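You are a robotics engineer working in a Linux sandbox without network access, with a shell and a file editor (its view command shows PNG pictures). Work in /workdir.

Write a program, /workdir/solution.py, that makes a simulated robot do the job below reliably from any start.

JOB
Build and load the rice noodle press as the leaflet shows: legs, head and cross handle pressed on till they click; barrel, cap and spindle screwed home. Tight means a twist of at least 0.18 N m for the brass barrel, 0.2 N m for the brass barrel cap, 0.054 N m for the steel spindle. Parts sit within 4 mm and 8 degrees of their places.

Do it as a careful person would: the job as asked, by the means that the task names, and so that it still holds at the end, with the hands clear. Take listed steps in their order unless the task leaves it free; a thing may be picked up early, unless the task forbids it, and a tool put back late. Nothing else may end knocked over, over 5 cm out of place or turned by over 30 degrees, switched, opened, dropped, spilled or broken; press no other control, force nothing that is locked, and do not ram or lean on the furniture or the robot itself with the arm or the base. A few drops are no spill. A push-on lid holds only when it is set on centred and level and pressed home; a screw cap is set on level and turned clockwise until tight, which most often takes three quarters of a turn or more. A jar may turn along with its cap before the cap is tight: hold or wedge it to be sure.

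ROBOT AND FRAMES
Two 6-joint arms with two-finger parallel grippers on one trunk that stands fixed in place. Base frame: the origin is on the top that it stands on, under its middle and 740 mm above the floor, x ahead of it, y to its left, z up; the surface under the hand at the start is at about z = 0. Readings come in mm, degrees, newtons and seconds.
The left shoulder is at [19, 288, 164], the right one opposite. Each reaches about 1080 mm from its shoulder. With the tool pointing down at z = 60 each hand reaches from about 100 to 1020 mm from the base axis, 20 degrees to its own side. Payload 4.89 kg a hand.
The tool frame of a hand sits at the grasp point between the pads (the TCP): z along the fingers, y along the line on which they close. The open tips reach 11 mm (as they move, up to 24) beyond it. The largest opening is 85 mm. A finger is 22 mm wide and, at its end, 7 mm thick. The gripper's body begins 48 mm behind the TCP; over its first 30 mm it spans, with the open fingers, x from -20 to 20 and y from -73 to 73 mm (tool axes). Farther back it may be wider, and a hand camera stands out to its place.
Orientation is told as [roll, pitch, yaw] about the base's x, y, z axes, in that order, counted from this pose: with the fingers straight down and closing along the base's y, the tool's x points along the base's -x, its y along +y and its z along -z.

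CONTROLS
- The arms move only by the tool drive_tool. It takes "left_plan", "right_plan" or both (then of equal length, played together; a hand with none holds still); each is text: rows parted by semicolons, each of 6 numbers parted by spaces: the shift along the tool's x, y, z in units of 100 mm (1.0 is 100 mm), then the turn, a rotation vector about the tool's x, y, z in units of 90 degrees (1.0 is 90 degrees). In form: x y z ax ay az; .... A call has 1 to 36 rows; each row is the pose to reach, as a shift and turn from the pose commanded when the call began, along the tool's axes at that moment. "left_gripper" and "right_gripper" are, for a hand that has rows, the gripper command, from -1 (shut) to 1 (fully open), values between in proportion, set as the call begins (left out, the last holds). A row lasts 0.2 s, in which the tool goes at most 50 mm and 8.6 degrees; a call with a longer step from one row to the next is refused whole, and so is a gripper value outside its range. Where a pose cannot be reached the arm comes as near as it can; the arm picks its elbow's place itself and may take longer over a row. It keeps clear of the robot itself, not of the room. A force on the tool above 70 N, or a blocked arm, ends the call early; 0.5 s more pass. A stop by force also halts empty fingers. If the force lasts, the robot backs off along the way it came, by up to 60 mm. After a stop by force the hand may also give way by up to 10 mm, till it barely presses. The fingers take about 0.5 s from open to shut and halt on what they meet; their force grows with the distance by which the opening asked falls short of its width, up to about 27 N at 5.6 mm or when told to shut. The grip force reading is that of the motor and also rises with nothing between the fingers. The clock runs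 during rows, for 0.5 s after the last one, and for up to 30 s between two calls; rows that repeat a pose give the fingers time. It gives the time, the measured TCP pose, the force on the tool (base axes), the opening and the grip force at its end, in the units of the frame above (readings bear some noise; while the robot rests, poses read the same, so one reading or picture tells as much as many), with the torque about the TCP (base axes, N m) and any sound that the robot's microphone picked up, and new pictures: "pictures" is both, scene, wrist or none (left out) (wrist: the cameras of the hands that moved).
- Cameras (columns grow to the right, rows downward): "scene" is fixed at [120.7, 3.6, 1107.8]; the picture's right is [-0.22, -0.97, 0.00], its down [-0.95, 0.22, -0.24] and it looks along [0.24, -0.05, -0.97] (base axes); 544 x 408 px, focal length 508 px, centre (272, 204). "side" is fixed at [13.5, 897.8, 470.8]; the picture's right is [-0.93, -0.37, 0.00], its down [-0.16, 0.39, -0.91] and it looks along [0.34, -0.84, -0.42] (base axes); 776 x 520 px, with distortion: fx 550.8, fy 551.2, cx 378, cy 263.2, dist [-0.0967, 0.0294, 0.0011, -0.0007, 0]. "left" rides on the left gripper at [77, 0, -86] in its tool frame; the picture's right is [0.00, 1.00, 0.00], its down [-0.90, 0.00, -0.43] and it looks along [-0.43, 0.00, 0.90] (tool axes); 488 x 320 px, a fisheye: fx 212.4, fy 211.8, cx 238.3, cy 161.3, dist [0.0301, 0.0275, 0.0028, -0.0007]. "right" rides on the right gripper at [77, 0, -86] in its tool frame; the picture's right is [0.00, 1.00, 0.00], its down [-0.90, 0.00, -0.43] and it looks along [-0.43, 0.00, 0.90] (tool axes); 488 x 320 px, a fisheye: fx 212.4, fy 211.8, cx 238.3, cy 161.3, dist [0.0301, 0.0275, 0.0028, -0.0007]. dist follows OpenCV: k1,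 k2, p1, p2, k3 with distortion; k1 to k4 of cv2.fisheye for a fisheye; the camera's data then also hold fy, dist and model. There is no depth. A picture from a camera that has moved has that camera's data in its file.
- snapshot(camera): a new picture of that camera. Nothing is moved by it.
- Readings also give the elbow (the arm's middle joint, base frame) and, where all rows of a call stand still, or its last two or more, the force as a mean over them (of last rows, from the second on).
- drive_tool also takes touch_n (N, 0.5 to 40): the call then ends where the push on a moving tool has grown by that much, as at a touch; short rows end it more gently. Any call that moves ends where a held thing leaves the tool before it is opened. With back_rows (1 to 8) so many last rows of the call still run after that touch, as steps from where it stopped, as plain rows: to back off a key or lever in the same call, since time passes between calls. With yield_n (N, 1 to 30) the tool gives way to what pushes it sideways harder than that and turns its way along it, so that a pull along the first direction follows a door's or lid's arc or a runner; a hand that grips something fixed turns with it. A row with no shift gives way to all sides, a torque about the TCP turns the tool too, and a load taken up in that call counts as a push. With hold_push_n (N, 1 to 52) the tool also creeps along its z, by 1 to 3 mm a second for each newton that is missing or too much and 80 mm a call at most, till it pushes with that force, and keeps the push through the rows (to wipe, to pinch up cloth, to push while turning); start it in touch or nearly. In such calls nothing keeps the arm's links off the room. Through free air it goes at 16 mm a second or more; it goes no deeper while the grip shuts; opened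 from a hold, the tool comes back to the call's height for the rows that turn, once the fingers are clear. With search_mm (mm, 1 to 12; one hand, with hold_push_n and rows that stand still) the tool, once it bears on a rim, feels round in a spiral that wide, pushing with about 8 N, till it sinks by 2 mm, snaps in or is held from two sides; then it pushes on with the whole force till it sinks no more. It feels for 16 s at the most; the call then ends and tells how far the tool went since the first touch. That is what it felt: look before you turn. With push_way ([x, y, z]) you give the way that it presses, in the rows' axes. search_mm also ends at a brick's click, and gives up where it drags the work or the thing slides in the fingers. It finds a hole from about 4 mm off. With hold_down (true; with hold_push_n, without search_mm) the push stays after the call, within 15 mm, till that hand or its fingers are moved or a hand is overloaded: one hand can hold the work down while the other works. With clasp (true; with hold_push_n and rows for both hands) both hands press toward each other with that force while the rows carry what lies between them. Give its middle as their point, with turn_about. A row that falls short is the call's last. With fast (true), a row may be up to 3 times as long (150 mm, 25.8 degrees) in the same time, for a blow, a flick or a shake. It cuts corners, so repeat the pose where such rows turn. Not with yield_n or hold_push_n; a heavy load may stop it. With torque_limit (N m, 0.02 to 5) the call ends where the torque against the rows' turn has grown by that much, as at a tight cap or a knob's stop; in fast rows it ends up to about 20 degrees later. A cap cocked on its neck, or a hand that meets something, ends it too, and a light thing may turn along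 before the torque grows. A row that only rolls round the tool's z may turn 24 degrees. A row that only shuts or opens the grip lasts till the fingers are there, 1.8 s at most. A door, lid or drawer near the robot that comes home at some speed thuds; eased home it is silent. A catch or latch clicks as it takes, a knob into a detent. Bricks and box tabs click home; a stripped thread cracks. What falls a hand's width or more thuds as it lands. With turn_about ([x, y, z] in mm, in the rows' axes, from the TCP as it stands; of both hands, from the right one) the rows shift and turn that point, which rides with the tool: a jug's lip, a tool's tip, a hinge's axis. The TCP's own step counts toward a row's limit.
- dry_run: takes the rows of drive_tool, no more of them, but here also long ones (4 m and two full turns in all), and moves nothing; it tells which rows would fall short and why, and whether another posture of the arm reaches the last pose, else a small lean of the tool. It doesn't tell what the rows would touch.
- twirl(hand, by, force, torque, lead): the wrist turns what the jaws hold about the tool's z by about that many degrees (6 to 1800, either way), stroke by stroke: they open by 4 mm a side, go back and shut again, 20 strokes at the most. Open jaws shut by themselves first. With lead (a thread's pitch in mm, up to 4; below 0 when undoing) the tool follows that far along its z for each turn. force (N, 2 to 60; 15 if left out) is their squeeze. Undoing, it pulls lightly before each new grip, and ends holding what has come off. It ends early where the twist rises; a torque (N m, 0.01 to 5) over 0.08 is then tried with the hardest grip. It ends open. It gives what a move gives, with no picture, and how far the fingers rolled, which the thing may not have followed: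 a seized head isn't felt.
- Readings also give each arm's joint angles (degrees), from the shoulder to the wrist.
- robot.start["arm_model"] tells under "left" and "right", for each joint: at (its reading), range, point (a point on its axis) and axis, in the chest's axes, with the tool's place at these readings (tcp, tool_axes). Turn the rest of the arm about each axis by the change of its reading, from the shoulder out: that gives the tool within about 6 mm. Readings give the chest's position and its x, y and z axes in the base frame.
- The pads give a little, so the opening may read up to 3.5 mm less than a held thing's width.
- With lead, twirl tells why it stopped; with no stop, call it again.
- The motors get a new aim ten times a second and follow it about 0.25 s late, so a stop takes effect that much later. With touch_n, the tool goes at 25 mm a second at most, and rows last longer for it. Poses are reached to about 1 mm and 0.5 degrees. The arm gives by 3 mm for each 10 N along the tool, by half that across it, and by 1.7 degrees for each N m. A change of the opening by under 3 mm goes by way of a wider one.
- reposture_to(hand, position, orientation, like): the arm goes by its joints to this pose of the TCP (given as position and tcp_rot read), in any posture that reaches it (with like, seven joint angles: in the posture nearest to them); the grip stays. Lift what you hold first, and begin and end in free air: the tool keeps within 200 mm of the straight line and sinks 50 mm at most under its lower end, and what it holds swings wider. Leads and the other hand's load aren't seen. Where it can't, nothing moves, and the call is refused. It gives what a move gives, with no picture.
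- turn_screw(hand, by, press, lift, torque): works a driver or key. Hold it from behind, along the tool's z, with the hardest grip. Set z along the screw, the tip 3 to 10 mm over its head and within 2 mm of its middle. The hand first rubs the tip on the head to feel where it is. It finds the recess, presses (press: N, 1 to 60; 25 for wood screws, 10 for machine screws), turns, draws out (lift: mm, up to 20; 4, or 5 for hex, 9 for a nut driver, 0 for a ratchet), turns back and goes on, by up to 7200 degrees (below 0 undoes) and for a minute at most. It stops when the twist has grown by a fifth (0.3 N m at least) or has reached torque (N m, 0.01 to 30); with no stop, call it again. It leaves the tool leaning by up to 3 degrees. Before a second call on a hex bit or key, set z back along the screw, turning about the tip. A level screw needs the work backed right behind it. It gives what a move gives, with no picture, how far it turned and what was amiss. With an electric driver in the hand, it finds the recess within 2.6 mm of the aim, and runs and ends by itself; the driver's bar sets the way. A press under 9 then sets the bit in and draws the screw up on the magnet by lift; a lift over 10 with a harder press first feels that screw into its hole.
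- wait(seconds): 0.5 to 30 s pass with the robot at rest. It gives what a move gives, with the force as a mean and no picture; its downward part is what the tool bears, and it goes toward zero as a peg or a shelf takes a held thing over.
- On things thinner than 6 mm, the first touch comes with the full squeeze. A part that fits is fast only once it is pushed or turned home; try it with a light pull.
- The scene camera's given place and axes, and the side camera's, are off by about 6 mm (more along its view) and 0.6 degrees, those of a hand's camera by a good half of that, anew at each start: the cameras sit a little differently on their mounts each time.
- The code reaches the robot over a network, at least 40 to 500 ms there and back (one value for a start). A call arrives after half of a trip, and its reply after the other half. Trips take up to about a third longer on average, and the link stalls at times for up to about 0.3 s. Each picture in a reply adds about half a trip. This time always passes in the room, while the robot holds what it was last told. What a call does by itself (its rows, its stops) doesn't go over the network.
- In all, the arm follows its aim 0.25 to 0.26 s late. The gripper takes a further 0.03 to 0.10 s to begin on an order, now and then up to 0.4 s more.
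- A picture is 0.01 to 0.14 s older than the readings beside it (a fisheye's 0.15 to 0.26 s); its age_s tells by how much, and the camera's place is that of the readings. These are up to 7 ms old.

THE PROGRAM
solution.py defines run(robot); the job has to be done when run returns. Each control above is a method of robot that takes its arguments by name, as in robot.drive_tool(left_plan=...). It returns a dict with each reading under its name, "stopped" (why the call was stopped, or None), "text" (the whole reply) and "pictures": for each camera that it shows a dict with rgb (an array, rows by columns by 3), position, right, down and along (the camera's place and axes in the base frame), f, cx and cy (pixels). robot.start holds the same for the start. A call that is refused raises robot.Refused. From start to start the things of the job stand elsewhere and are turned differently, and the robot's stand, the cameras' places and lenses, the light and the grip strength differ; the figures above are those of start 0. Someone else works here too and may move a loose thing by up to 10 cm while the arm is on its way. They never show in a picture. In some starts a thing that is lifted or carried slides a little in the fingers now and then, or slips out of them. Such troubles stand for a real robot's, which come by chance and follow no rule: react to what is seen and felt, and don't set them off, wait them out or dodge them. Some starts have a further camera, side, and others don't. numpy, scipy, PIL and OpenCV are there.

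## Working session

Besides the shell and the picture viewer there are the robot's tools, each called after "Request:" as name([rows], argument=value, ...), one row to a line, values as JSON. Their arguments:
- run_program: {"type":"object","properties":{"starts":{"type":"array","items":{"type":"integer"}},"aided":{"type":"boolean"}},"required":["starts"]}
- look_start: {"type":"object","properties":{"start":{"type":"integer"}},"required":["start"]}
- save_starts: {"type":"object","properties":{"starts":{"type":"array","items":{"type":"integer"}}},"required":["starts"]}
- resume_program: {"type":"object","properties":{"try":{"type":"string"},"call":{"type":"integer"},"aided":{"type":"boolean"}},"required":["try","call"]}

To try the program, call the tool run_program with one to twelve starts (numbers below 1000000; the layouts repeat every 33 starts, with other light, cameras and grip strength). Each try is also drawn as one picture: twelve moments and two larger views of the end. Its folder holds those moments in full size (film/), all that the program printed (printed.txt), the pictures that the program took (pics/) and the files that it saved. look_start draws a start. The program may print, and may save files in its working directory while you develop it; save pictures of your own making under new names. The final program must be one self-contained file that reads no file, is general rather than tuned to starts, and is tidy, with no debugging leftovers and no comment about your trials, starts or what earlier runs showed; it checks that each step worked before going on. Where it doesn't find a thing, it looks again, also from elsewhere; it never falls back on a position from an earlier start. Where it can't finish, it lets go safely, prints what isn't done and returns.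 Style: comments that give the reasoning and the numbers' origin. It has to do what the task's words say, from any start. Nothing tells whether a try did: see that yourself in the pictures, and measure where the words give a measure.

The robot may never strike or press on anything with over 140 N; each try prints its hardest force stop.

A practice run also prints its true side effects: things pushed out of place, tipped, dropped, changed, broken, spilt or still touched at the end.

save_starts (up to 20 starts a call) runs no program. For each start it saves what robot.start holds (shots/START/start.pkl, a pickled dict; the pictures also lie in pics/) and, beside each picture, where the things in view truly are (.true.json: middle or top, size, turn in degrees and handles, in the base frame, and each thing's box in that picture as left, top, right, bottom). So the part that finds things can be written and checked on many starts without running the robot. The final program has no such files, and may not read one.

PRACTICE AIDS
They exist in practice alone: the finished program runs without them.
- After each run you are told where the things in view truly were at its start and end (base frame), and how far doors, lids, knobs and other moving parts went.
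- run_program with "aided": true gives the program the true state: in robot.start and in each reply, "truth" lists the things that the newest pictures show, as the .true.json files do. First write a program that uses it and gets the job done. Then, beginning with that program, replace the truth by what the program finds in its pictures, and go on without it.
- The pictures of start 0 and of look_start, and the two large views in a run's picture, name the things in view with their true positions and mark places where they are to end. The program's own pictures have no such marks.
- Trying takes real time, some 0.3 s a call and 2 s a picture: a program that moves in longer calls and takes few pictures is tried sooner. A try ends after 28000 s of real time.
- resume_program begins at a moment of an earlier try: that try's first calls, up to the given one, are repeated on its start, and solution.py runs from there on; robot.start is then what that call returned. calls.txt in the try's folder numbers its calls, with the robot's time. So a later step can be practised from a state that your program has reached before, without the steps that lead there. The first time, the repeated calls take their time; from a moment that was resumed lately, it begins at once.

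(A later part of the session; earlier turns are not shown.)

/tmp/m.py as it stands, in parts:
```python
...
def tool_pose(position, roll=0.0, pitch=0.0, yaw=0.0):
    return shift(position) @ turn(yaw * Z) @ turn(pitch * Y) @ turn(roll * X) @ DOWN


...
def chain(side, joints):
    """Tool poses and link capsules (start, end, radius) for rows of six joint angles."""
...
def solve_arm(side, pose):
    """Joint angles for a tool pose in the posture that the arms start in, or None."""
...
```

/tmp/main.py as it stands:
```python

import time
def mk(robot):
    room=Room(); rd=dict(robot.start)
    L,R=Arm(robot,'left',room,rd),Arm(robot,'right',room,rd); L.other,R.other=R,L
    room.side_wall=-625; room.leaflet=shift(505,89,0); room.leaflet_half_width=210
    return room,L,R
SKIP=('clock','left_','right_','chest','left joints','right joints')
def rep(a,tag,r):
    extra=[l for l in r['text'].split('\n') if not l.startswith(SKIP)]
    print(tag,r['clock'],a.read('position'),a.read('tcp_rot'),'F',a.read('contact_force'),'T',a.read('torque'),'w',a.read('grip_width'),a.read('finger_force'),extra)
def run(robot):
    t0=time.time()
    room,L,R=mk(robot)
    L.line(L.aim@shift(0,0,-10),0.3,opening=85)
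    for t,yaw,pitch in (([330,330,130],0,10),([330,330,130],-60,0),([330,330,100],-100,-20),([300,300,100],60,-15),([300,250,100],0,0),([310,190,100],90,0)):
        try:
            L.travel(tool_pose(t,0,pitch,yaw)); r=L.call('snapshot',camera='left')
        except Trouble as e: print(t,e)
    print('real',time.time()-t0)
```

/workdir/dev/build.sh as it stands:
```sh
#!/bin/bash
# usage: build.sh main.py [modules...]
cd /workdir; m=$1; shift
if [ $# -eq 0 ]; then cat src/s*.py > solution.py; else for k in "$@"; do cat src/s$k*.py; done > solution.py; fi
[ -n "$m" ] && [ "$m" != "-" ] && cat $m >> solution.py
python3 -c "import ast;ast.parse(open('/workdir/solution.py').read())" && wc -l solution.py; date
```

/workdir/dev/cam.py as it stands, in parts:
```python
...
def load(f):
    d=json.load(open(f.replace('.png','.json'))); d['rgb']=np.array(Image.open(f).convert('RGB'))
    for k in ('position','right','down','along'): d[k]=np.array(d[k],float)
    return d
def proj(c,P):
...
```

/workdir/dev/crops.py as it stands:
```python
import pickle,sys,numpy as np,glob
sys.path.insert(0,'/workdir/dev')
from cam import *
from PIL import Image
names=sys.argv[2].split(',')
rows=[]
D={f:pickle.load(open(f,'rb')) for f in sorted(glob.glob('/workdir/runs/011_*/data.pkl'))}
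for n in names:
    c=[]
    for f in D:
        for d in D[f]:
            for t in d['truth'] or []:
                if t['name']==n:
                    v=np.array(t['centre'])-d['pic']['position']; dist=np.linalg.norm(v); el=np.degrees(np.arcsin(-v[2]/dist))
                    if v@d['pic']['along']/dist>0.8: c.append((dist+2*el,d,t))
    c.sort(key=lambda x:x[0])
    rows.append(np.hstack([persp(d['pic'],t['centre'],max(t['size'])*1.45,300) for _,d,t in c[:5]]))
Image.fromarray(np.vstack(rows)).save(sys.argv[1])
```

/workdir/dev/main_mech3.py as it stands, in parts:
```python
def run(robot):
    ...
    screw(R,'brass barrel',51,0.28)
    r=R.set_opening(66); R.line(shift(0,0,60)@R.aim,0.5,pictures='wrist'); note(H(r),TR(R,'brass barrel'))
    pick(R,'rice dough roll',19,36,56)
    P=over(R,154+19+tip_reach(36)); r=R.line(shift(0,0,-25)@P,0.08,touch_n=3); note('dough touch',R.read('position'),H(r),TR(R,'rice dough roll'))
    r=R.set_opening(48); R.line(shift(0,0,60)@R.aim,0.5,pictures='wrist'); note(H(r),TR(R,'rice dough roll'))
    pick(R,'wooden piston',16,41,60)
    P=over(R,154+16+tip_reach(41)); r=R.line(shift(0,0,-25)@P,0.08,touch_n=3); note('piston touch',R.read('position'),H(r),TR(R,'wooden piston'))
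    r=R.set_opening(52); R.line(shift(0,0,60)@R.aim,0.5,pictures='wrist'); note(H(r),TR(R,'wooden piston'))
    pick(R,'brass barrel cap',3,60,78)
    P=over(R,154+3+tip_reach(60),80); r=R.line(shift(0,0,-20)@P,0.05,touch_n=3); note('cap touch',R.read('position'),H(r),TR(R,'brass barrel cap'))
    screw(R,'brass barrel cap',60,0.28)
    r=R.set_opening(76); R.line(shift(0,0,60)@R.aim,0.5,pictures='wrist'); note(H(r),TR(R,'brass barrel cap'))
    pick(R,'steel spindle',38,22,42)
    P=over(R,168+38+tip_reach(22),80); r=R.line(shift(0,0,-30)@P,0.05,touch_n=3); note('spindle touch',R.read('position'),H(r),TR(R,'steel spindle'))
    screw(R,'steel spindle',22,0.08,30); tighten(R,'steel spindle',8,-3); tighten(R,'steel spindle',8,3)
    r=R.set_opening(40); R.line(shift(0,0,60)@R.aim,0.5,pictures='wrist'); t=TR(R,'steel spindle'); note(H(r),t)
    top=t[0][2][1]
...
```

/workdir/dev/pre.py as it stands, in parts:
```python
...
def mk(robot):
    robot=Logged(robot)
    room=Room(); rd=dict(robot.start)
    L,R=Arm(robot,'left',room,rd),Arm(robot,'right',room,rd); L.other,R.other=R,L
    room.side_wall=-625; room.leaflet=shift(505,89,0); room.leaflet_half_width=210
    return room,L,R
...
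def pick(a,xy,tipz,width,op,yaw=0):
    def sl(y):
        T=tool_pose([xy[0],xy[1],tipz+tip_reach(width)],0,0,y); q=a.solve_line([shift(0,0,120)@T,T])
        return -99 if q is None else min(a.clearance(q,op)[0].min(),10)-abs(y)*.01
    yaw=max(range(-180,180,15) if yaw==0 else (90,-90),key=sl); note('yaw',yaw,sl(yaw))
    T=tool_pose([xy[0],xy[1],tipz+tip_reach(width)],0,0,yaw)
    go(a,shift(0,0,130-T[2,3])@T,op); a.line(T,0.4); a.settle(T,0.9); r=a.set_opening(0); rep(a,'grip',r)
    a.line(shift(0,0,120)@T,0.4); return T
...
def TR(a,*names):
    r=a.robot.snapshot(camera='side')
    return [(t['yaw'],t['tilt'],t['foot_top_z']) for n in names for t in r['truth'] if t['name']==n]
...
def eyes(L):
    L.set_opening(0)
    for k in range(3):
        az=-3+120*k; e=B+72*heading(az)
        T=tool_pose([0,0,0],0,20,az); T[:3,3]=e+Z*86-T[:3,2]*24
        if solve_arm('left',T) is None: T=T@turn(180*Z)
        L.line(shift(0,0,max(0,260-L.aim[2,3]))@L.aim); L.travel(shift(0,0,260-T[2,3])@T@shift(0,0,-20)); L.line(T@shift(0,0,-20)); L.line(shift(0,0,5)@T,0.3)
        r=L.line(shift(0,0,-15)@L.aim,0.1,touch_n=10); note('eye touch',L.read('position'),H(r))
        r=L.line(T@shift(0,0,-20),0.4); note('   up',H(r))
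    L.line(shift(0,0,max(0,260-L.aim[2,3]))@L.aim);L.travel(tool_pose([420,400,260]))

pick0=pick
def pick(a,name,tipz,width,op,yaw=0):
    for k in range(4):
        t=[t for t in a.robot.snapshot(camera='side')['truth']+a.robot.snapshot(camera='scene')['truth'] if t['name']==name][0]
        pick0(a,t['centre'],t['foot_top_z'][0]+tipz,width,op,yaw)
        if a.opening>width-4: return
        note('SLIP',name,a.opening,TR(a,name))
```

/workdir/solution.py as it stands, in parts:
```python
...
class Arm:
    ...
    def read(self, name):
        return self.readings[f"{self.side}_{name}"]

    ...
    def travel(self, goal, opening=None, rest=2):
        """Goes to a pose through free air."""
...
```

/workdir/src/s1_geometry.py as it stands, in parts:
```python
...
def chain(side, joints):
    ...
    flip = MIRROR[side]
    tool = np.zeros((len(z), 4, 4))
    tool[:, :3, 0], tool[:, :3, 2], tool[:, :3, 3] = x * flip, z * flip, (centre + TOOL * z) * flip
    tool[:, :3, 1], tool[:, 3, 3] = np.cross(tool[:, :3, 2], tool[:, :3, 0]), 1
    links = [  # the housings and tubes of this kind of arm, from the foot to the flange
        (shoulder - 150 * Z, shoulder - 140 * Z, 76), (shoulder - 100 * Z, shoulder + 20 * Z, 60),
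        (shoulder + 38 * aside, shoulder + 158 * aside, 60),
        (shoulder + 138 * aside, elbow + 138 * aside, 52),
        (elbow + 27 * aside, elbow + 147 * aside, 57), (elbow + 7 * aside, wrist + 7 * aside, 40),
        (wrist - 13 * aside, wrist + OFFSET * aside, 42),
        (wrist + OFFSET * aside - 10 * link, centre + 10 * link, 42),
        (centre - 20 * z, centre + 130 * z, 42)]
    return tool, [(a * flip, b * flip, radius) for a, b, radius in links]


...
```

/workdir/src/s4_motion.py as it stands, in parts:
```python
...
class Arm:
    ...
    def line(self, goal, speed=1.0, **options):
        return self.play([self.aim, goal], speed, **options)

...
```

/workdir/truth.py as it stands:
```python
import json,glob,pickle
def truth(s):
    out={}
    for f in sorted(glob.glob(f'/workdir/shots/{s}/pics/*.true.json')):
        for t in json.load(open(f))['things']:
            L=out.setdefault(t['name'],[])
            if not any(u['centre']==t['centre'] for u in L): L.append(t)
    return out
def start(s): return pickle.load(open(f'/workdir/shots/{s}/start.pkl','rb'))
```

Request:
resume_program(try="015_start0", call=101, aided=true)

```text
start 0: the program crashed; ended at 310 s after 91 calls; force stops 0; side effects: none; picture: runs/023_start0/film.png
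truly, at the start (base frame, mm): noodle press base middle [320.0, 9.0, 11.0], turned -93.0 degrees; noodle dish middle [230.0, 188.0, 21.0], turned -143.0 degrees; pierced brass disc middle [238.0, -150.0, 23.0], turned -90.0 degrees; rice dough roll middle [428.0, -364.0, 29.0], turned -73.0 degrees; wooden piston middle [168.0, -163.0, 13.0], turned 173.0 degrees; steel leg middle [413.0, 332.0, 50.0], turned -89.0 degrees; steel leg middle [414.0, 262.0, 50.0], turned -89.0 degrees; steel leg middle [414.0, 192.0, 50.0], turned -89.0 degrees; three-armed press head middle [270.0, 386.0, 24.0], turned -118.0 degrees; brass barrel middle [422.0, -219.0, 46.0], turned 165.0 degrees; brass barrel cap middle [246.0, -234.0, 23.0], turned -135.0 degrees; steel spindle middle [393.0, -126.0, 44.0], turned 117.0 degrees; cross handle middle [323.0, -295.0, 27.0], turned -90.0 degrees; noodle press leaflet middle [601.0, 89.0, 133.0], turned -92.0 degrees; press barrel board middle [328.0, -240.0, 17.0], turned -90.0 degrees; press frame board middle [323.0, 282.0, 12.0], turned -89.0 degrees
truly, at the end (base frame, mm): noodle press base middle [319.0, 9.0, 11.0], turned -93.0 degrees; noodle dish middle [320.0, 9.0, 19.0], turned -143.0 degrees; pierced brass disc middle [319.0, 9.0, 83.0], turned -90.0 degrees; rice dough roll middle [318.0, 9.0, 103.0], turned -81.0 degrees; wooden piston middle [168.0, -163.0, 13.0], turned 173.0 degrees; steel leg middle [280.0, -51.0, 47.0], turned -90.0 degrees; steel leg middle [286.0, 73.0, 47.0], turned -89.0 degrees; steel leg middle [391.0, 6.0, 47.0], turned -89.0 degrees; three-armed press head middle [337.0, 8.0, 85.0], turned -93.0 degrees; brass barrel middle [319.0, 9.0, 120.0], turned -132.0 degrees; brass barrel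 cap middle [246.0, -234.0, 23.0], turned -135.0 degrees; steel spindle middle [393.0, -126.0, 44.0], turned 117.0 degrees; cross handle middle [323.0, -295.0, 27.0], turned -90.0 degrees; press barrel board middle [328.0, -240.0, 17.0], turned -90.0 degrees; press frame board middle [323.0, 281.0, 12.0], turned -89.0 degrees; noodle press leaflet middle [601.0, 89.0, 133.0], turned -92.0 degrees
grip 8 [238.3, -150.1, 42.8] [0.2, 0.2, -0.1] F [-1.1, -0.3, -0.4] T [-0.01, 0.01, -0.02] w 50.0 
grip 28 [422.5, -218.6, 75.3] [0.1, 0.0, -0.1] F [0.2, 1.0, 0.2] T [-0.02, -0.07, -0.01] w 50.4 
grip 77 [427.9, -363.8, 54.0] [0.0, -0.1, -0.1] F [-0.5, -0.2, 1.0] T [-0.03, 0.03, -0.01] w 36.3 
Traceback (most recent call last):
  File "solution.py", line 590, in run
    pick(R,'wooden piston',16,41,60)
    ~~~~^^^^^^^^^^^^^^^^^^^^^^^^^^^^
  File "solution.py", line 572, in pick
    pick0(a,t['centre'],t['foot_top_z'][0]+tipz,width,op,yaw)
    ~~~~~^^^^^^^^^^^^^^^^^^^^^^^^^^^^^^^^^^^^^^^^^^^^^^^^^^^^
  File "solution.py", line 521, in pick
    go(a,shift(0,0,130-T[2,3])@T,op); a.line(T,0.4); a.settle(T,0.9); r=a.set_opening(0); rep(a,'grip',r)
    ~~^^^^^^^^^^^^^^^^^^^^^^^^^^^^^^
  File "solution.py", line 513, in go
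    a.travel(T,opening=op); a.settle(T,0.9)
    ~~~~~~~~^^^^^^^^^^^^^^
  File "solution.py", line 436, in travel
    raise Trouble(f"the {self.side} arm is stopped on its way")
<run_path>.Trouble: the right arm is stopped on its way
```

```bash
cd /workdir; cut -c1-200 $(ls -d runs/*|tail -1)/notes.txt | sed 's/, (-93.0, 0, \[0.0, 21.0\])//'
```

```text
yaw 0 10.0
 [(-90.0, 0, [80.0, 86.0])]
yaw 0 10.0
barrel touch [319.0, 9.1, 156.0] heard: pop, snap [(-114.0, 0, [92.0, 160.0])]
turn [319.4, 9.0, 155.1] -79.8 [-1.1, -2.8, 0.7] [0.05, -0.09, -0.05] heard: pop, snap False [(87.0, 0, [91.0, 159.0])]
turn [319.1, 8.9, 152.7] -80.0 [-1.0, 0.0, 0.3] [0.0, -0.05, -0.01] heard: pop False [(-73.0, 0, [90.0, 158.0])]
turn [319.5, 8.8, 152.2] -80.2 [-0.5, 0.0, -0.7] [-0.01, 0.11, -0.03] heard: snap False [(127.0, 0, [89.0, 157.0])]
turn [319.5, 9.7, 151.3] -80.1 [-0.4, -0.3, -0.2] [0.02, -0.03, -0.02] heard: pop, pop False [(-33.0, 0, [88.0, 157.0])]
turn [318.8, 9.3, 149.7] -80.2 [0.7, 0.6, -0.8] [-0.06, -0.06, 0.01] heard: snap False [(167.0, 0, [88.0, 156.0])]
turn [318.9, 8.7, 148.5] -80.4 [-0.1, -0.4, 0.5] [0.04, 0.12, -0.01]  False [(7.0, 0, [87.0, 155.0])]
turn [319.2, 8.7, 148.2] -79.8 [-0.7, -3.6, 0.5] [-0.08, 0.12, 0.55]  False [(-132.0, 0, [86.0, 154.0])]
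 [(-132.0, 0, [86.0, 154.0])]
yaw 0 10.0
dough touch [319.7, 9.0, 177.3]  [(-73.0, 0, [135.0, 170.0])]
 [(-81.0, 0, [86.0, 120.0])]
yaw 0 10.0
```

```bash
cd /workdir; tail -6 runs/023_start0/log.txt | cut -c1-300; cat src/s1*.py src/s4*.py > /tmp/m.py; python3 - <<'EOF'
import sys; sys.path.insert(0,'/tmp')
from m import *
for p in ([177.4, -131.7, 137.6],[168,-163,130],[168,-163,40]):
    q=solve_arm('right',tool_pose(p)); print(q.round())
    for a,b,r in chain('right',q)[1][2:]: print('   ',a[0].round(),b[0].round(),r)
EOF
ls runs/023_start0/film
```

```text
#90 t=307.9 drive_tool {'right_plan': '11r[1.51587 -1.72265 1.07036 -0.00000 0.00111 -0.00111]', 'right_gripper': 0.41176470588235303}
    right [182.5, -136.2, 140.7] [-0.3, -0.1, 0.4] F[0.8, -0.1, 0.3] T[-0.03, 0.03, 0.04] w60.5 g0.0
    >> ['the right forearm leant on something, up to 39 N', 'stops so far: 1', 'stopped in row 9 (right hand): the arm was blocked (forearm on something outside); the commanded pose is now the measured one']
#91 t=309.9 drive_tool {'right_plan': '5r[0.14705 -0.26642 0.10814 -0.00333 0.00112 0.00444]', 'right_gripper': 0.41176470588235303}
    right [178.1, -133.3, 136.5] [-0.3, -0.1, 0.3] F[-0.1, -0.6, 0.6] T[-0.04, 0.01, -0.02] w60.5 g0.0
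    >> ['the right forearm leant on something, up to 30 N', 'stops so far: 2', 'stopped in row 3 (right hand): the arm was blocked; the commanded pose is now the measured one']
[ 42. -24. 140. 116.  90.  42.]
    [  34. -392.  164.] [ -46. -303.  164.] 60
    [ -33. -318.  164.] [-159. -433.  553.] 52
    [ -84. -515.  553.] [-165. -426.  553.] 57
    [ -71. -530.  553.] [ 189. -293.  380.] 40
    [ 203. -308.  380.] [ 103. -199.  380.] 42
    [  96. -206.  380.] [ 185. -125.  380.] 42
    [ 177. -132.  400.] [ 177. -132.  250.] 42
[ 38. -30. 144. 114.  90.  38.]
    [  36. -390.  164.] [ -38. -296.  164.] 60
    [ -26. -312.  164.] [-193. -445.  531.] 52
    [-124. -532.  531.] [-199. -438.  531.] 57
    [-112. -547.  531.] [ 169. -325.  372.] 40
    [ 181. -340.  372.] [  90. -225.  372.] 42
    [  82. -231.  372.] [ 176. -157.  372.] 42
    [ 168. -163.  392.] [ 168. -163.  242.] 42
[ 38. -16. 154. 138.  90.  38.]
    [  36. -390.  164.] [ -38. -296.  164.] 60
    [ -26. -312.  164.] [-119. -386.  572.] 52
    [ -50. -473.  572.] [-125. -379.  572.] 57
    [ -38. -489.  572.] [ 169. -325.  282.] 40
    [ 181. -340.  282.] [  90. -225.  282.] 42
    [  82. -231.  282.] [ 176. -157.  282.] 42
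    [ 168. -163.  302.] [ 168. -163.  152.] 42
00_160s.png
01_164s.png
02_184s.png
03_192s.png
04_203s.png
05_215s.png
06_239s.png
07_253s.png
08_268s.png
09_275s.png
10_304s.png
11_310s.png
```

View /workdir/runs/023_start0/film.png

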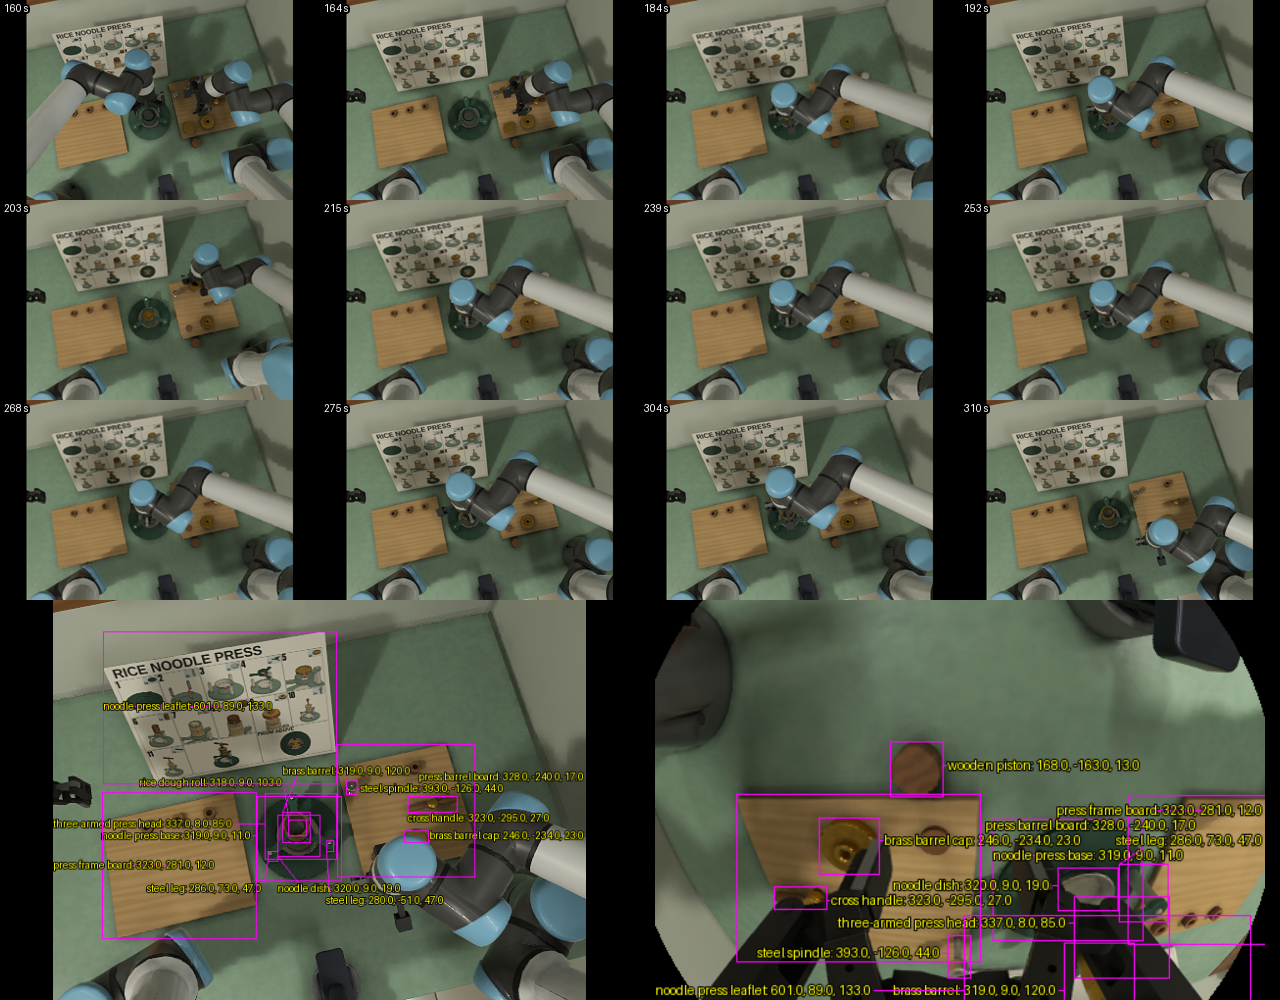

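```bash
cd /workdir; python3 - <<'EOF'
import sys; sys.path.insert(0,'dev')
from cam import *
from PIL import Image, ImageDraw
ims=[]
for f in ('runs/023_start0/pics/000_side.png','runs/012_start0/pics/000_right.png'):
    c=load(f); im=Image.fromarray(c['rgb']).resize((c['rgb'].shape[1]*3//2,c['rgb'].shape[0]*3//2)); d=ImageDraw.Draw(im)
    for y,col in ((-560,'red'),(-600,'yellow'),(-640,'cyan')):
        P=[(x,y,0) for x in range(-100,800,25)]
        d.line([tuple(p*1.5) for p in proj(c,P)],fill=col)
    ims.append(im)
W=Image.new('RGB',(1164,780+480)); W.paste(ims[0],(0,0)); W.paste(ims[1],(0,780)); W.save('/tmp/a.png')
EOF
ls runs/023_start0/pics | tail -3
```

```text
227_side.png
228_scene.json
228_scene.pngTraceback (most recent call last):
  File "<stdin>", line 6, in <module>
  File "/workdir/dev/cam.py", line 4, in load
    d=json.load(open(f.replace('.png','.json'))); d['rgb']=np.array(Image.open(f).convert('RGB'))
                ~~~~^^^^^^^^^^^^^^^^^^^^^^^^^^^
FileNotFoundError: [Errno 2] No such file or directory: 'runs/023_start0/pics/000_side.json'
```

View /tmp/a.png

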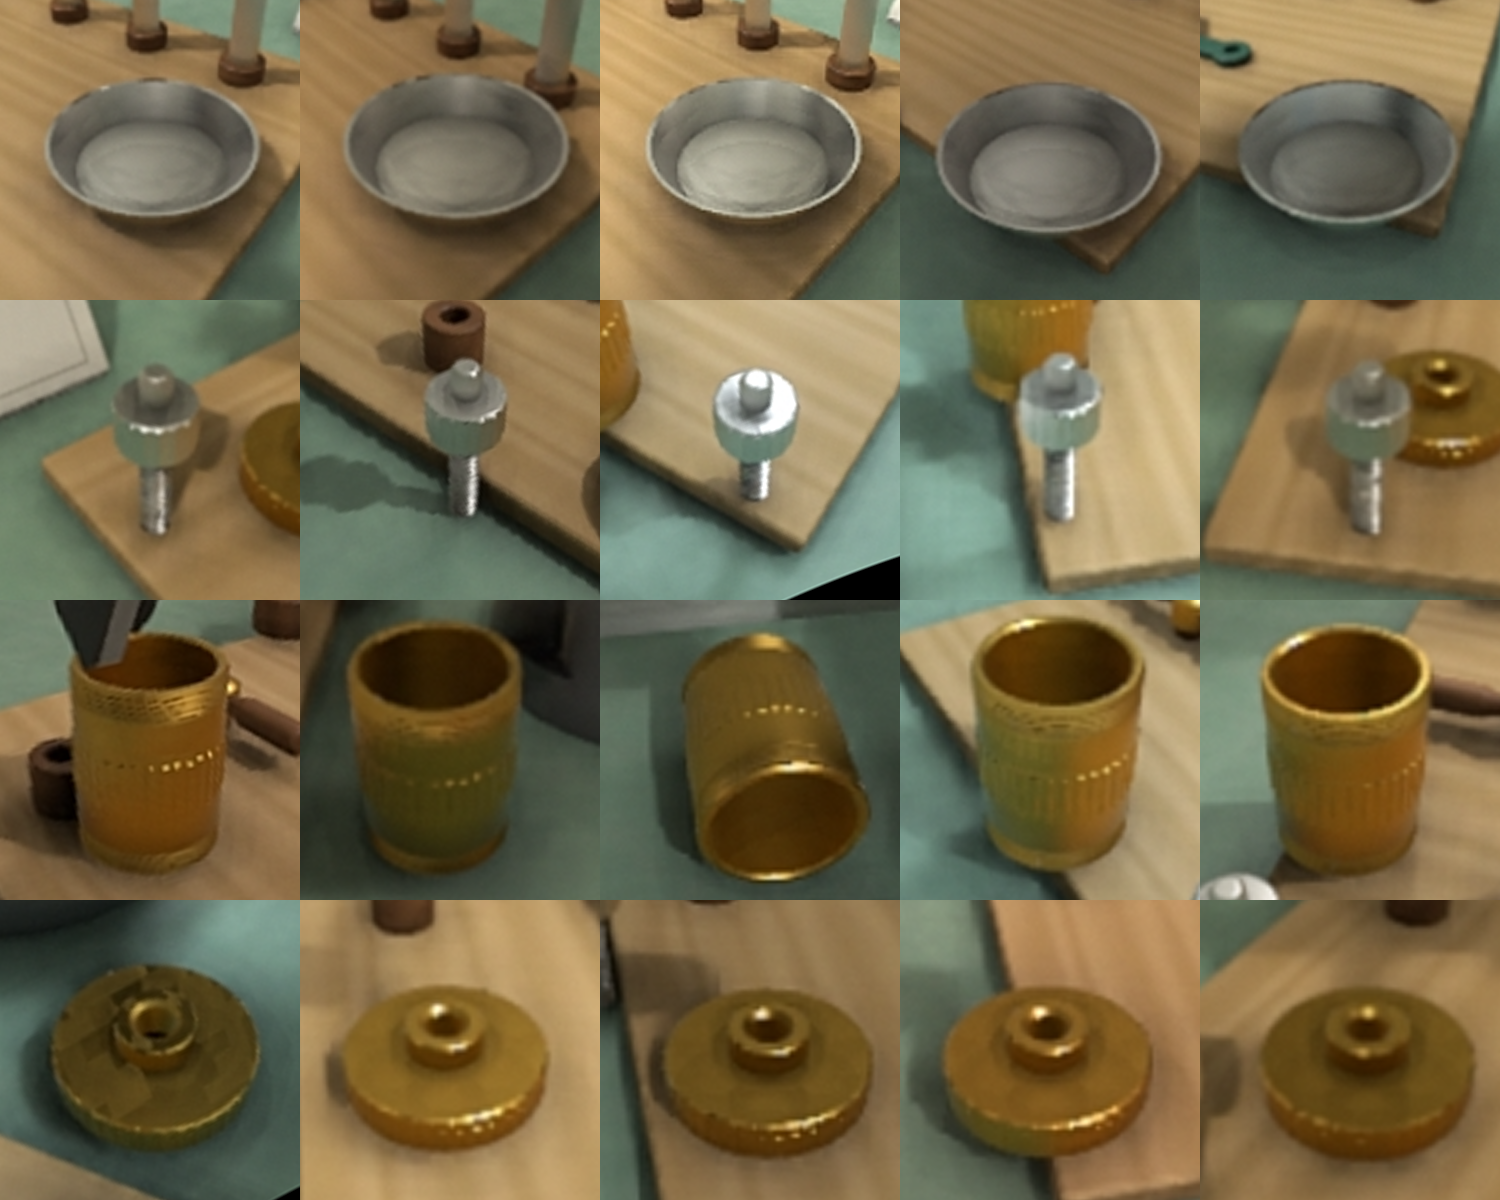

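```bash
cd /workdir; python3 - <<'EOF'
import sys; sys.path.insert(0,'dev')
from cam import *
from PIL import Image, ImageDraw
ims=[]
for f in ('runs/023_start0/pics/227_side.png','runs/012_start0/pics/000_right.png'):
    c=load(f); im=Image.fromarray(c['rgb']).resize((c['rgb'].shape[1]*3//2,c['rgb'].shape[0]*3//2)); d=ImageDraw.Draw(im)
    for y,col in ((-560,'red'),(-600,'yellow'),(-640,'cyan')):
        P=[(x,y,0) for x in range(-100,800,25)]
        d.line([tuple(p*1.5) for p in proj(c,P)],fill=col)
    ims.append(im)
W=Image.new('RGB',(1164,780+480)); W.paste(ims[0],(0,0)); W.paste(ims[1],(0,780)); W.resize((931,1008)).save('/tmp/a.png')
EOF
```

```text
(no output)
```

View /tmp/a.png

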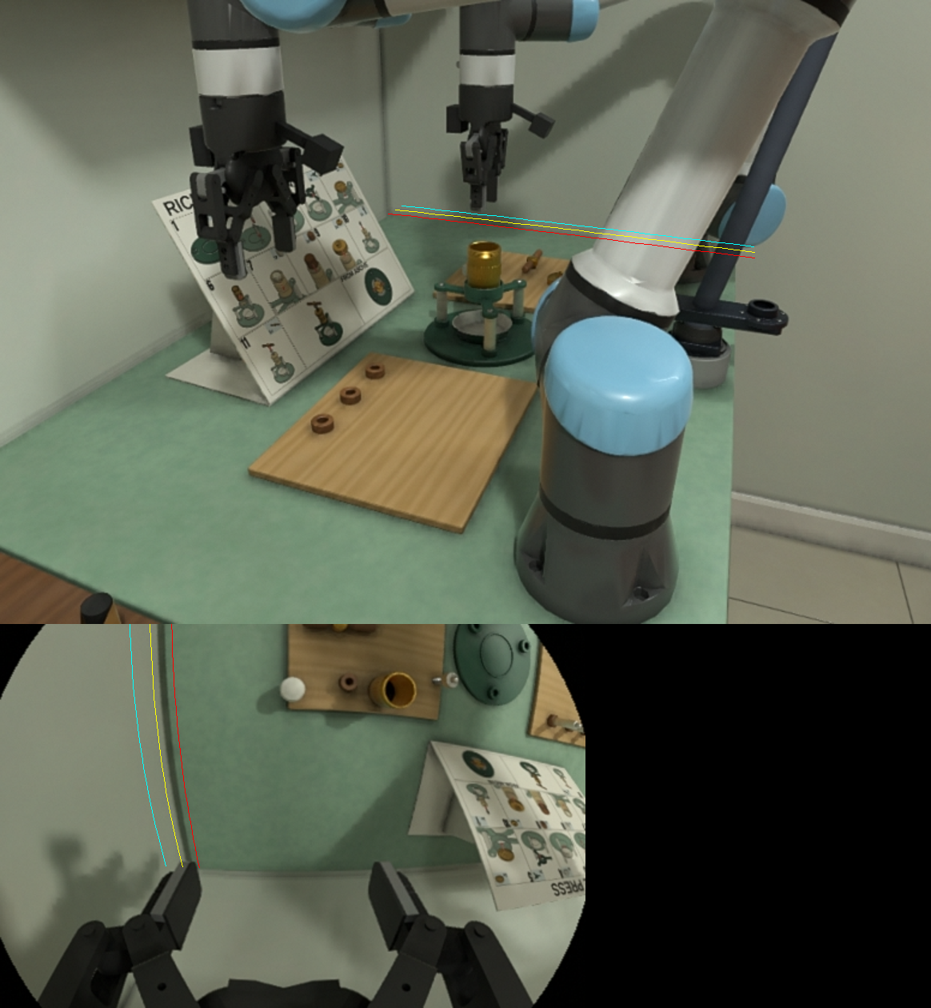

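```bash
cd /workdir
python3 - <<'EOF'
s=open('/workdir/src/s1_geometry.py').read()
s=s.replace("(elbow + 27 * aside, elbow + 147 * aside, 57), (elbow + 7 * aside, wrist + 7 * aside, 40),","(elbow + 5 * aside, elbow + 147 * aside, 60), (elbow + 7 * aside, wrist + 7 * aside, 40),")
open('/workdir/src/s1_geometry.py','w').write(s)
s=open('/workdir/dev/pre.py').read()
s=s.replace("room.side_wall=-625","room.side_wall=-585")
open('/workdir/dev/pre.py','w').write(s)
s=open('/workdir/dev/main_mech3.py').read()
a=s.index("    L.travel(tool_pose([420,400,260]))"); b=s.index("    pick(R,'wooden piston'"); c=s.index("    pick(R,'brass barrel cap'")
s=s[:a]+"    R.travel(tool_pose([420,-400,260]))\n"+s[b:c].replace('(R,','(L,').replace('R.','L.').replace('TL(','TR(')+"    L.travel(tool_pose([420,400,260]))\n"+s[c:]
open('/workdir/dev/main_mech3.py','w').write(s)
EOF
dev/build.sh dev/pre.py 1 4; cat dev/main_mech3.py >> solution.py; head -8 dev/main_mech3.py; tail -9 runs/023_start0/calls.txt
```

```text
574 solution.py
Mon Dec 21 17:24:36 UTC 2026
def run(robot):
    room,L,R=mk(robot)
    R.travel(tool_pose([420,-400,260]))
    pick(L,'wooden piston',16,41,60)
    P=over(L,154+16+tip_reach(41)); r=L.line(shift(0,0,-25)@P,0.08,touch_n=3); note('piston touch',L.read('position'),H(r),TR(L,'wooden piston'))
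    r=L.set_opening(52); L.line(shift(0,0,60)@L.aim,0.5,pictures='wrist'); note(H(r),TR(L,'wooden piston'))
    L.travel(tool_pose([420,400,260]))
    pick(R,'brass barrel cap',3,60,78)
184 299.8 s drive_tool
185 300.0 s snapshot
186 301.2 s drive_tool
187 303.4 s drive_tool
188 303.7 s snapshot
189 304.0 s snapshot
190 304.4 s snapshot
191 307.9 s drive_tool
192 309.9 s drive_tool
```

Request:
resume_program(try="023_start0", call=188, aided=true)

```text
start 0: the program ran to its end; ended at 691 s after 230 calls; force stops 0; side effects: none; picture: runs/024_start0/film.png
truly, at the start (base frame, mm): noodle press base middle [320.0, 9.0, 11.0], turned -93.0 degrees; noodle dish middle [230.0, 188.0, 21.0], turned -143.0 degrees; pierced brass disc middle [238.0, -150.0, 23.0], turned -90.0 degrees; rice dough roll middle [428.0, -364.0, 29.0], turned -73.0 degrees; wooden piston middle [168.0, -163.0, 13.0], turned 173.0 degrees; steel leg middle [413.0, 332.0, 50.0], turned -89.0 degrees; steel leg middle [414.0, 262.0, 50.0], turned -89.0 degrees; steel leg middle [414.0, 192.0, 50.0], turned -89.0 degrees; three-armed press head middle [270.0, 386.0, 24.0], turned -118.0 degrees; brass barrel middle [422.0, -219.0, 46.0], turned 165.0 degrees; brass barrel cap middle [246.0, -234.0, 23.0], turned -135.0 degrees; steel spindle middle [393.0, -126.0, 44.0], turned 117.0 degrees; cross handle middle [323.0, -295.0, 27.0], turned -90.0 degrees; noodle press leaflet middle [601.0, 89.0, 133.0], turned -92.0 degrees; press barrel board middle [328.0, -240.0, 17.0], turned -90.0 degrees; press frame board middle [323.0, 282.0, 12.0], turned -89.0 degrees
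truly, at the end (base frame, mm): noodle press base middle [319.0, 9.0, 11.0], turned -93.0 degrees; noodle dish middle [321.0, 9.0, 19.0], turned -143.0 degrees; wooden piston middle [320.0, 9.0, 133.0], turned -101.0 degrees; steel leg middle [280.0, -52.0, 47.0], turned -89.0 degrees; steel leg middle [287.0, 73.0, 47.0], turned -86.0 degrees; steel leg middle [391.0, 5.0, 47.0], turned -90.0 degrees; three-armed press head middle [337.0, 8.0, 85.0], turned -93.0 degrees; brass barrel middle [319.0, 9.0, 120.0], turned -132.0 degrees; brass barrel cap middle [319.0, 9.0, 156.0], turned 124.0 degrees; steel spindle middle [319.0, 9.0, 179.0], turned -164.0 degrees; cross handle middle [431.0, 62.0, 13.0], turned 50.0 degrees; press frame board middle [323.0, 281.0, 12.0], turned -89.0 degrees; press barrel board middle [311.0, -266.0, 17.0], turned -90.0 degrees; noodle press leaflet middle [601.0, 89.0, 133.0], turned -92.0 degrees; red tape gun middle [271.0, 718.0, 29.0], turned 0.0 degrees
grip 8 [167.7, -162.4, 38.4] [-0.1, -0.2, -89.9] F [-0.3, 0.1, 0.7] T [0.03, -0.01, 0.01] w 40.3 
grip 29 [245.6, -233.8, 33.4] [-0.3, 0.0, -179.9] F [-0.2, -0.3, -0.7] T [-0.01, -0.02, -0.01] w 59.6 
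grip 78 [393.1, -125.9, 74.0] [-0.3, -0.1, 0.3] F [-0.3, -0.2, 0.2] T [0.0, 0.06, -0.01] w 22.8 
grip 176 [323.0, -294.9, 45.0] [-0.2, 0.1, 90.1] F [-0.9, 0.7, 0.4] T [-0.01, 0.0, -0.01] w 22.0 
grip 188 [300.7, -296.8, 33.8] [1.2, -0.1, 89.9] F [-5.6, -1.3, 31.4] T [-0.01, 0.57, -0.02] w 45.9
```

```bash
cd /workdir; cut -c1-200 $(ls -d runs/*|tail -1)/notes.txt | sed 's/, (-93.0, 0, \[0.0, 21.0\])//'
```

```text
yaw -90 -18.051213915928237
piston touch [318.5, 7.9, 176.8]  [(-98.0, 0, [138.0, 164.0])]
 [(-99.0, 0, [120.0, 146.0])]
yaw -180 -99
cap touch [319.1, 8.6, 174.8]  [(126.0, 0, [151.0, 173.0])]
turn [319.8, 8.4, 173.6] -80.4 [-3.2, 0.8, 1.9] [0.12, -0.32, 0.05] heard: pop, pop False [(-34.0, 0, [150.0, 172.0])]
turn [319.8, 8.8, 171.6] -80.1 [1.0, 1.7, 2.0] [-0.08, 0.18, -0.03] heard: pop, pop False [(166.0, 0, [149.0, 171.0])]
turn [319.6, 8.5, 171.4] -80.0 [-2.4, 2.5, 0.4] [-0.03, 0.11, -0.02] heard: pop, pop False [(5.0, 0, [148.0, 171.0])]
turn [319.4, 7.9, 169.8] -80.1 [-1.1, -0.1, 0.3] [-0.05, 0.01, -0.03] heard: snap, snap False [(-155.0, 0, [148.0, 170.0])]
turn [319.3, 8.9, 168.5] -79.7 [0.0, -0.5, 0.7] [0.04, -0.01, -0.05] heard: snap, pop False [(45.0, 0, [147.0, 169.0])]
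turn [320.3, 8.2, 168.0] -79.9 [-3.5, 0.4, 0.7] [0.03, -0.01, 0.03]  False [(-116.0, 0, [146.0, 168.0])]
turn [320.0, 8.0, 167.6] -78.7 [-1.1, -0.7, 2.7] [-0.01, 0.04, 0.34] heard: pop, pop, pop False [(112.0, 0, [148.0, 170.0])]
 [(125.0, 0, [146.0, 168.0])]
yaw 0 10.0
spindle touch [319.5, 8.4, 229.9] heard: snap [(-164.0, 0, [168.0, 231.0])]
turn [319.2, 8.9, 226.5] -80.3 [0.6, 0.1, 2.5] [-0.01, -0.03, 0.01] heard: snap, snap, snap False [(36.0, 0, [165.0, 228.0])]
turn [319.7, 8.3, 223.1] -79.7 [0.9, 0.0, 0.6] [0.06, 0.16, -0.01] heard: pop False [(-124.0, 0, [162.0, 226.0])]
turn [319.3, 8.4, 222.1] -79.3 [0.3, -0.7, -2.0] [-0.02, 0.11, -0.03] heard: pop, pop False [(76.0, 0, [160.0, 224.0])]
turn [319.4, 8.7, 222.3] -79.0 [0.6, 2.0, -0.4] [-0.02, 0.09, -0.01]  False [(-84.0, 0, [158.0, 221.0])]
turn [319.6, 8.3, 221.0] -78.6 [2.4, 0.1, 0.3] [0.0, 0.0, 0.0] heard: snap, snap False [(115.0, 0, [156.0, 219.0])]
turn [319.5, 8.5, 219.1] -78.8 [0.2, 0.7, 0.9] [-0.01, 0.04, -0.05] heard: pop, pop False [(-46.0, 0, [153.0, 217.0])]
turn [319.5, 9.0, 218.6] -78.5 [0.2, 0.7, 0.9] [0.04, -0.02, 0.0] heard: snap, pop False [(155.0, 0, [151.0, 215.0])]
turn [319.2, 8.3, 218.9] -78.2 [-0.4, 0.4, -2.1] [-0.04, 0.08, -0.04] heard: pop, pop False [(-5.0, 0, [150.0, 214.0])]
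turn [320.4, 8.2, 217.3] -78.0 [-1.0, -0.2, 0.7] [-0.01, -0.01, 0.01] heard: pop, pop False [(-164.0, 0, [147.0, 211.0])]
turn [320.0, 8.6, 217.8] -77.0 [-1.1, -1.1, 0.0] [-0.05, 0.05, 0.2] heard: pop, pop, pop False [(-172.0, 0, [149.0, 212.0])]
tight -74.5 [-1.1, 0.3, 0.1] [0.01, 0.04, 0.13]  [(-169.0, 0, [148.0, 212.0])]
tight -71.9 [-0.4, 0.1, -0.7] [-0.04, 0.0, 0.07]  [(-167.0, 0, [148.0, 211.0])]
tight -68.8 [-0.9, 0.0, 0.1] [0.03, -0.02, -0.04]  [(-164.0, 0, [148.0, 211.0])]
tight -65.8 [0.3, -0.9, -0.4] [0.0, -0.01, -0.01]  [(-161.0, 0, [148.0, 211.0])]
tight -62.8 [1.0, 0.2, 0.7] [0.02, -0.03, -0.04]  [(-158.0, 0, [148.0, 211.0])]
tight -59.9 [0.0, -1.3, -0.1] [0.01, -0.04, -0.06]  [(-155.0, 0, [148.0, 211.0])]
tight -56.8 [1.1, -0.3, -0.7] [-0.01, 0.01, -0.07]  [(-152.0, 0, [148.0, 212.0])]
tight -53.8 [1.1, -0.3, -0.8] [0.0, 0.0, -0.02]  [(-149.0, 0, [148.0, 212.0])]
tight -56.6 [0.3, -0.3, -0.3] [0.01, -0.01, 0.03]  [(-151.0, 0, [148.0, 212.0])]
tight -59.7 [-0.3, -1.7, 0.6] [-0.1, 0.02, 0.06]  [(-155.0, 0, [148.0, 211.0])]
tight -62.7 [0.2, -0.4, -0.3] [0.0, 0.02, 0.05]  [(-157.0, 0, [148.0, 211.0])]
tight -65.6 [-0.1, -0.5, 0.6] [0.02, 0.0, 0.07]  [(-160.0, 0, [148.0, 211.0])]
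tight -68.6 [-0.3, -0.9, -0.6] [0.0, 0.0, 0.05]  [(-163.0, 0, [148.0, 211.0])]
tight -71.5 [0.3, -0.7, 0.1] [-0.02, 0.01, 0.08]  [(-166.0, 0, [148.0, 211.0])]
tight -74.7 [0.1, -1.2, -2.9] [-0.02, 0.03, 0.16]  [(-170.0, 0, [148.0, 212.0])]
tight -77.3 [-0.1, -0.9, -0.9] [-0.03, 0.04, 0.21]  [(-171.0, 0, [149.0, 212.0])]
 [(-164.0, 0, [148.0, 211.0])]
yaw 90 9.1
SLIP cross handle 0.2 [(-81.0, 90, [8.0, 38.0])]
yaw 90 9.1
handle touch [318.9, 8.4, 239.0] heard: snap [(177.0, 90, [189.0, 253.0])]
handle push [319.2, 8.1, 238.6] [1.1, 2.9, 4.1] heard: pop, pop [(177.0, 90, [189.0, 252.0])]
handle push [319.7, 8.5, 238.4] [0.3, 2.8, 10.8] heard: snap [(177.0, 90, [188.0, 252.0])]
handle push [319.7, 8.8, 238.4] [0.4, -0.1, 18.2] heard: snap [(177.0, 90, [188.0, 252.0])]
 [(50.0, 33, [-6.0, 31.0])]
eye touch [400.1, 5.7, 106.4] heard: snap
   up 
eye touch [282.2, 79.5, 106.7] 
   up 
eye touch [275.2, -58.2, 106.3] 
   up 
```

```bash
cd /workdir
python3 - <<'EOF'
from truth import *
import numpy as np
print(sorted({tuple(truth(s)['noodle press base'][0]['foot_top_z']) for s in range(40) if 'noodle press base' in truth(s)}))
EOF
python3 dev/crops.py /tmp/a.png "cross handle,pierced brass disc,wooden piston,rice dough roll,steel leg"
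```

```text
[(0.0, 21.0)]
```

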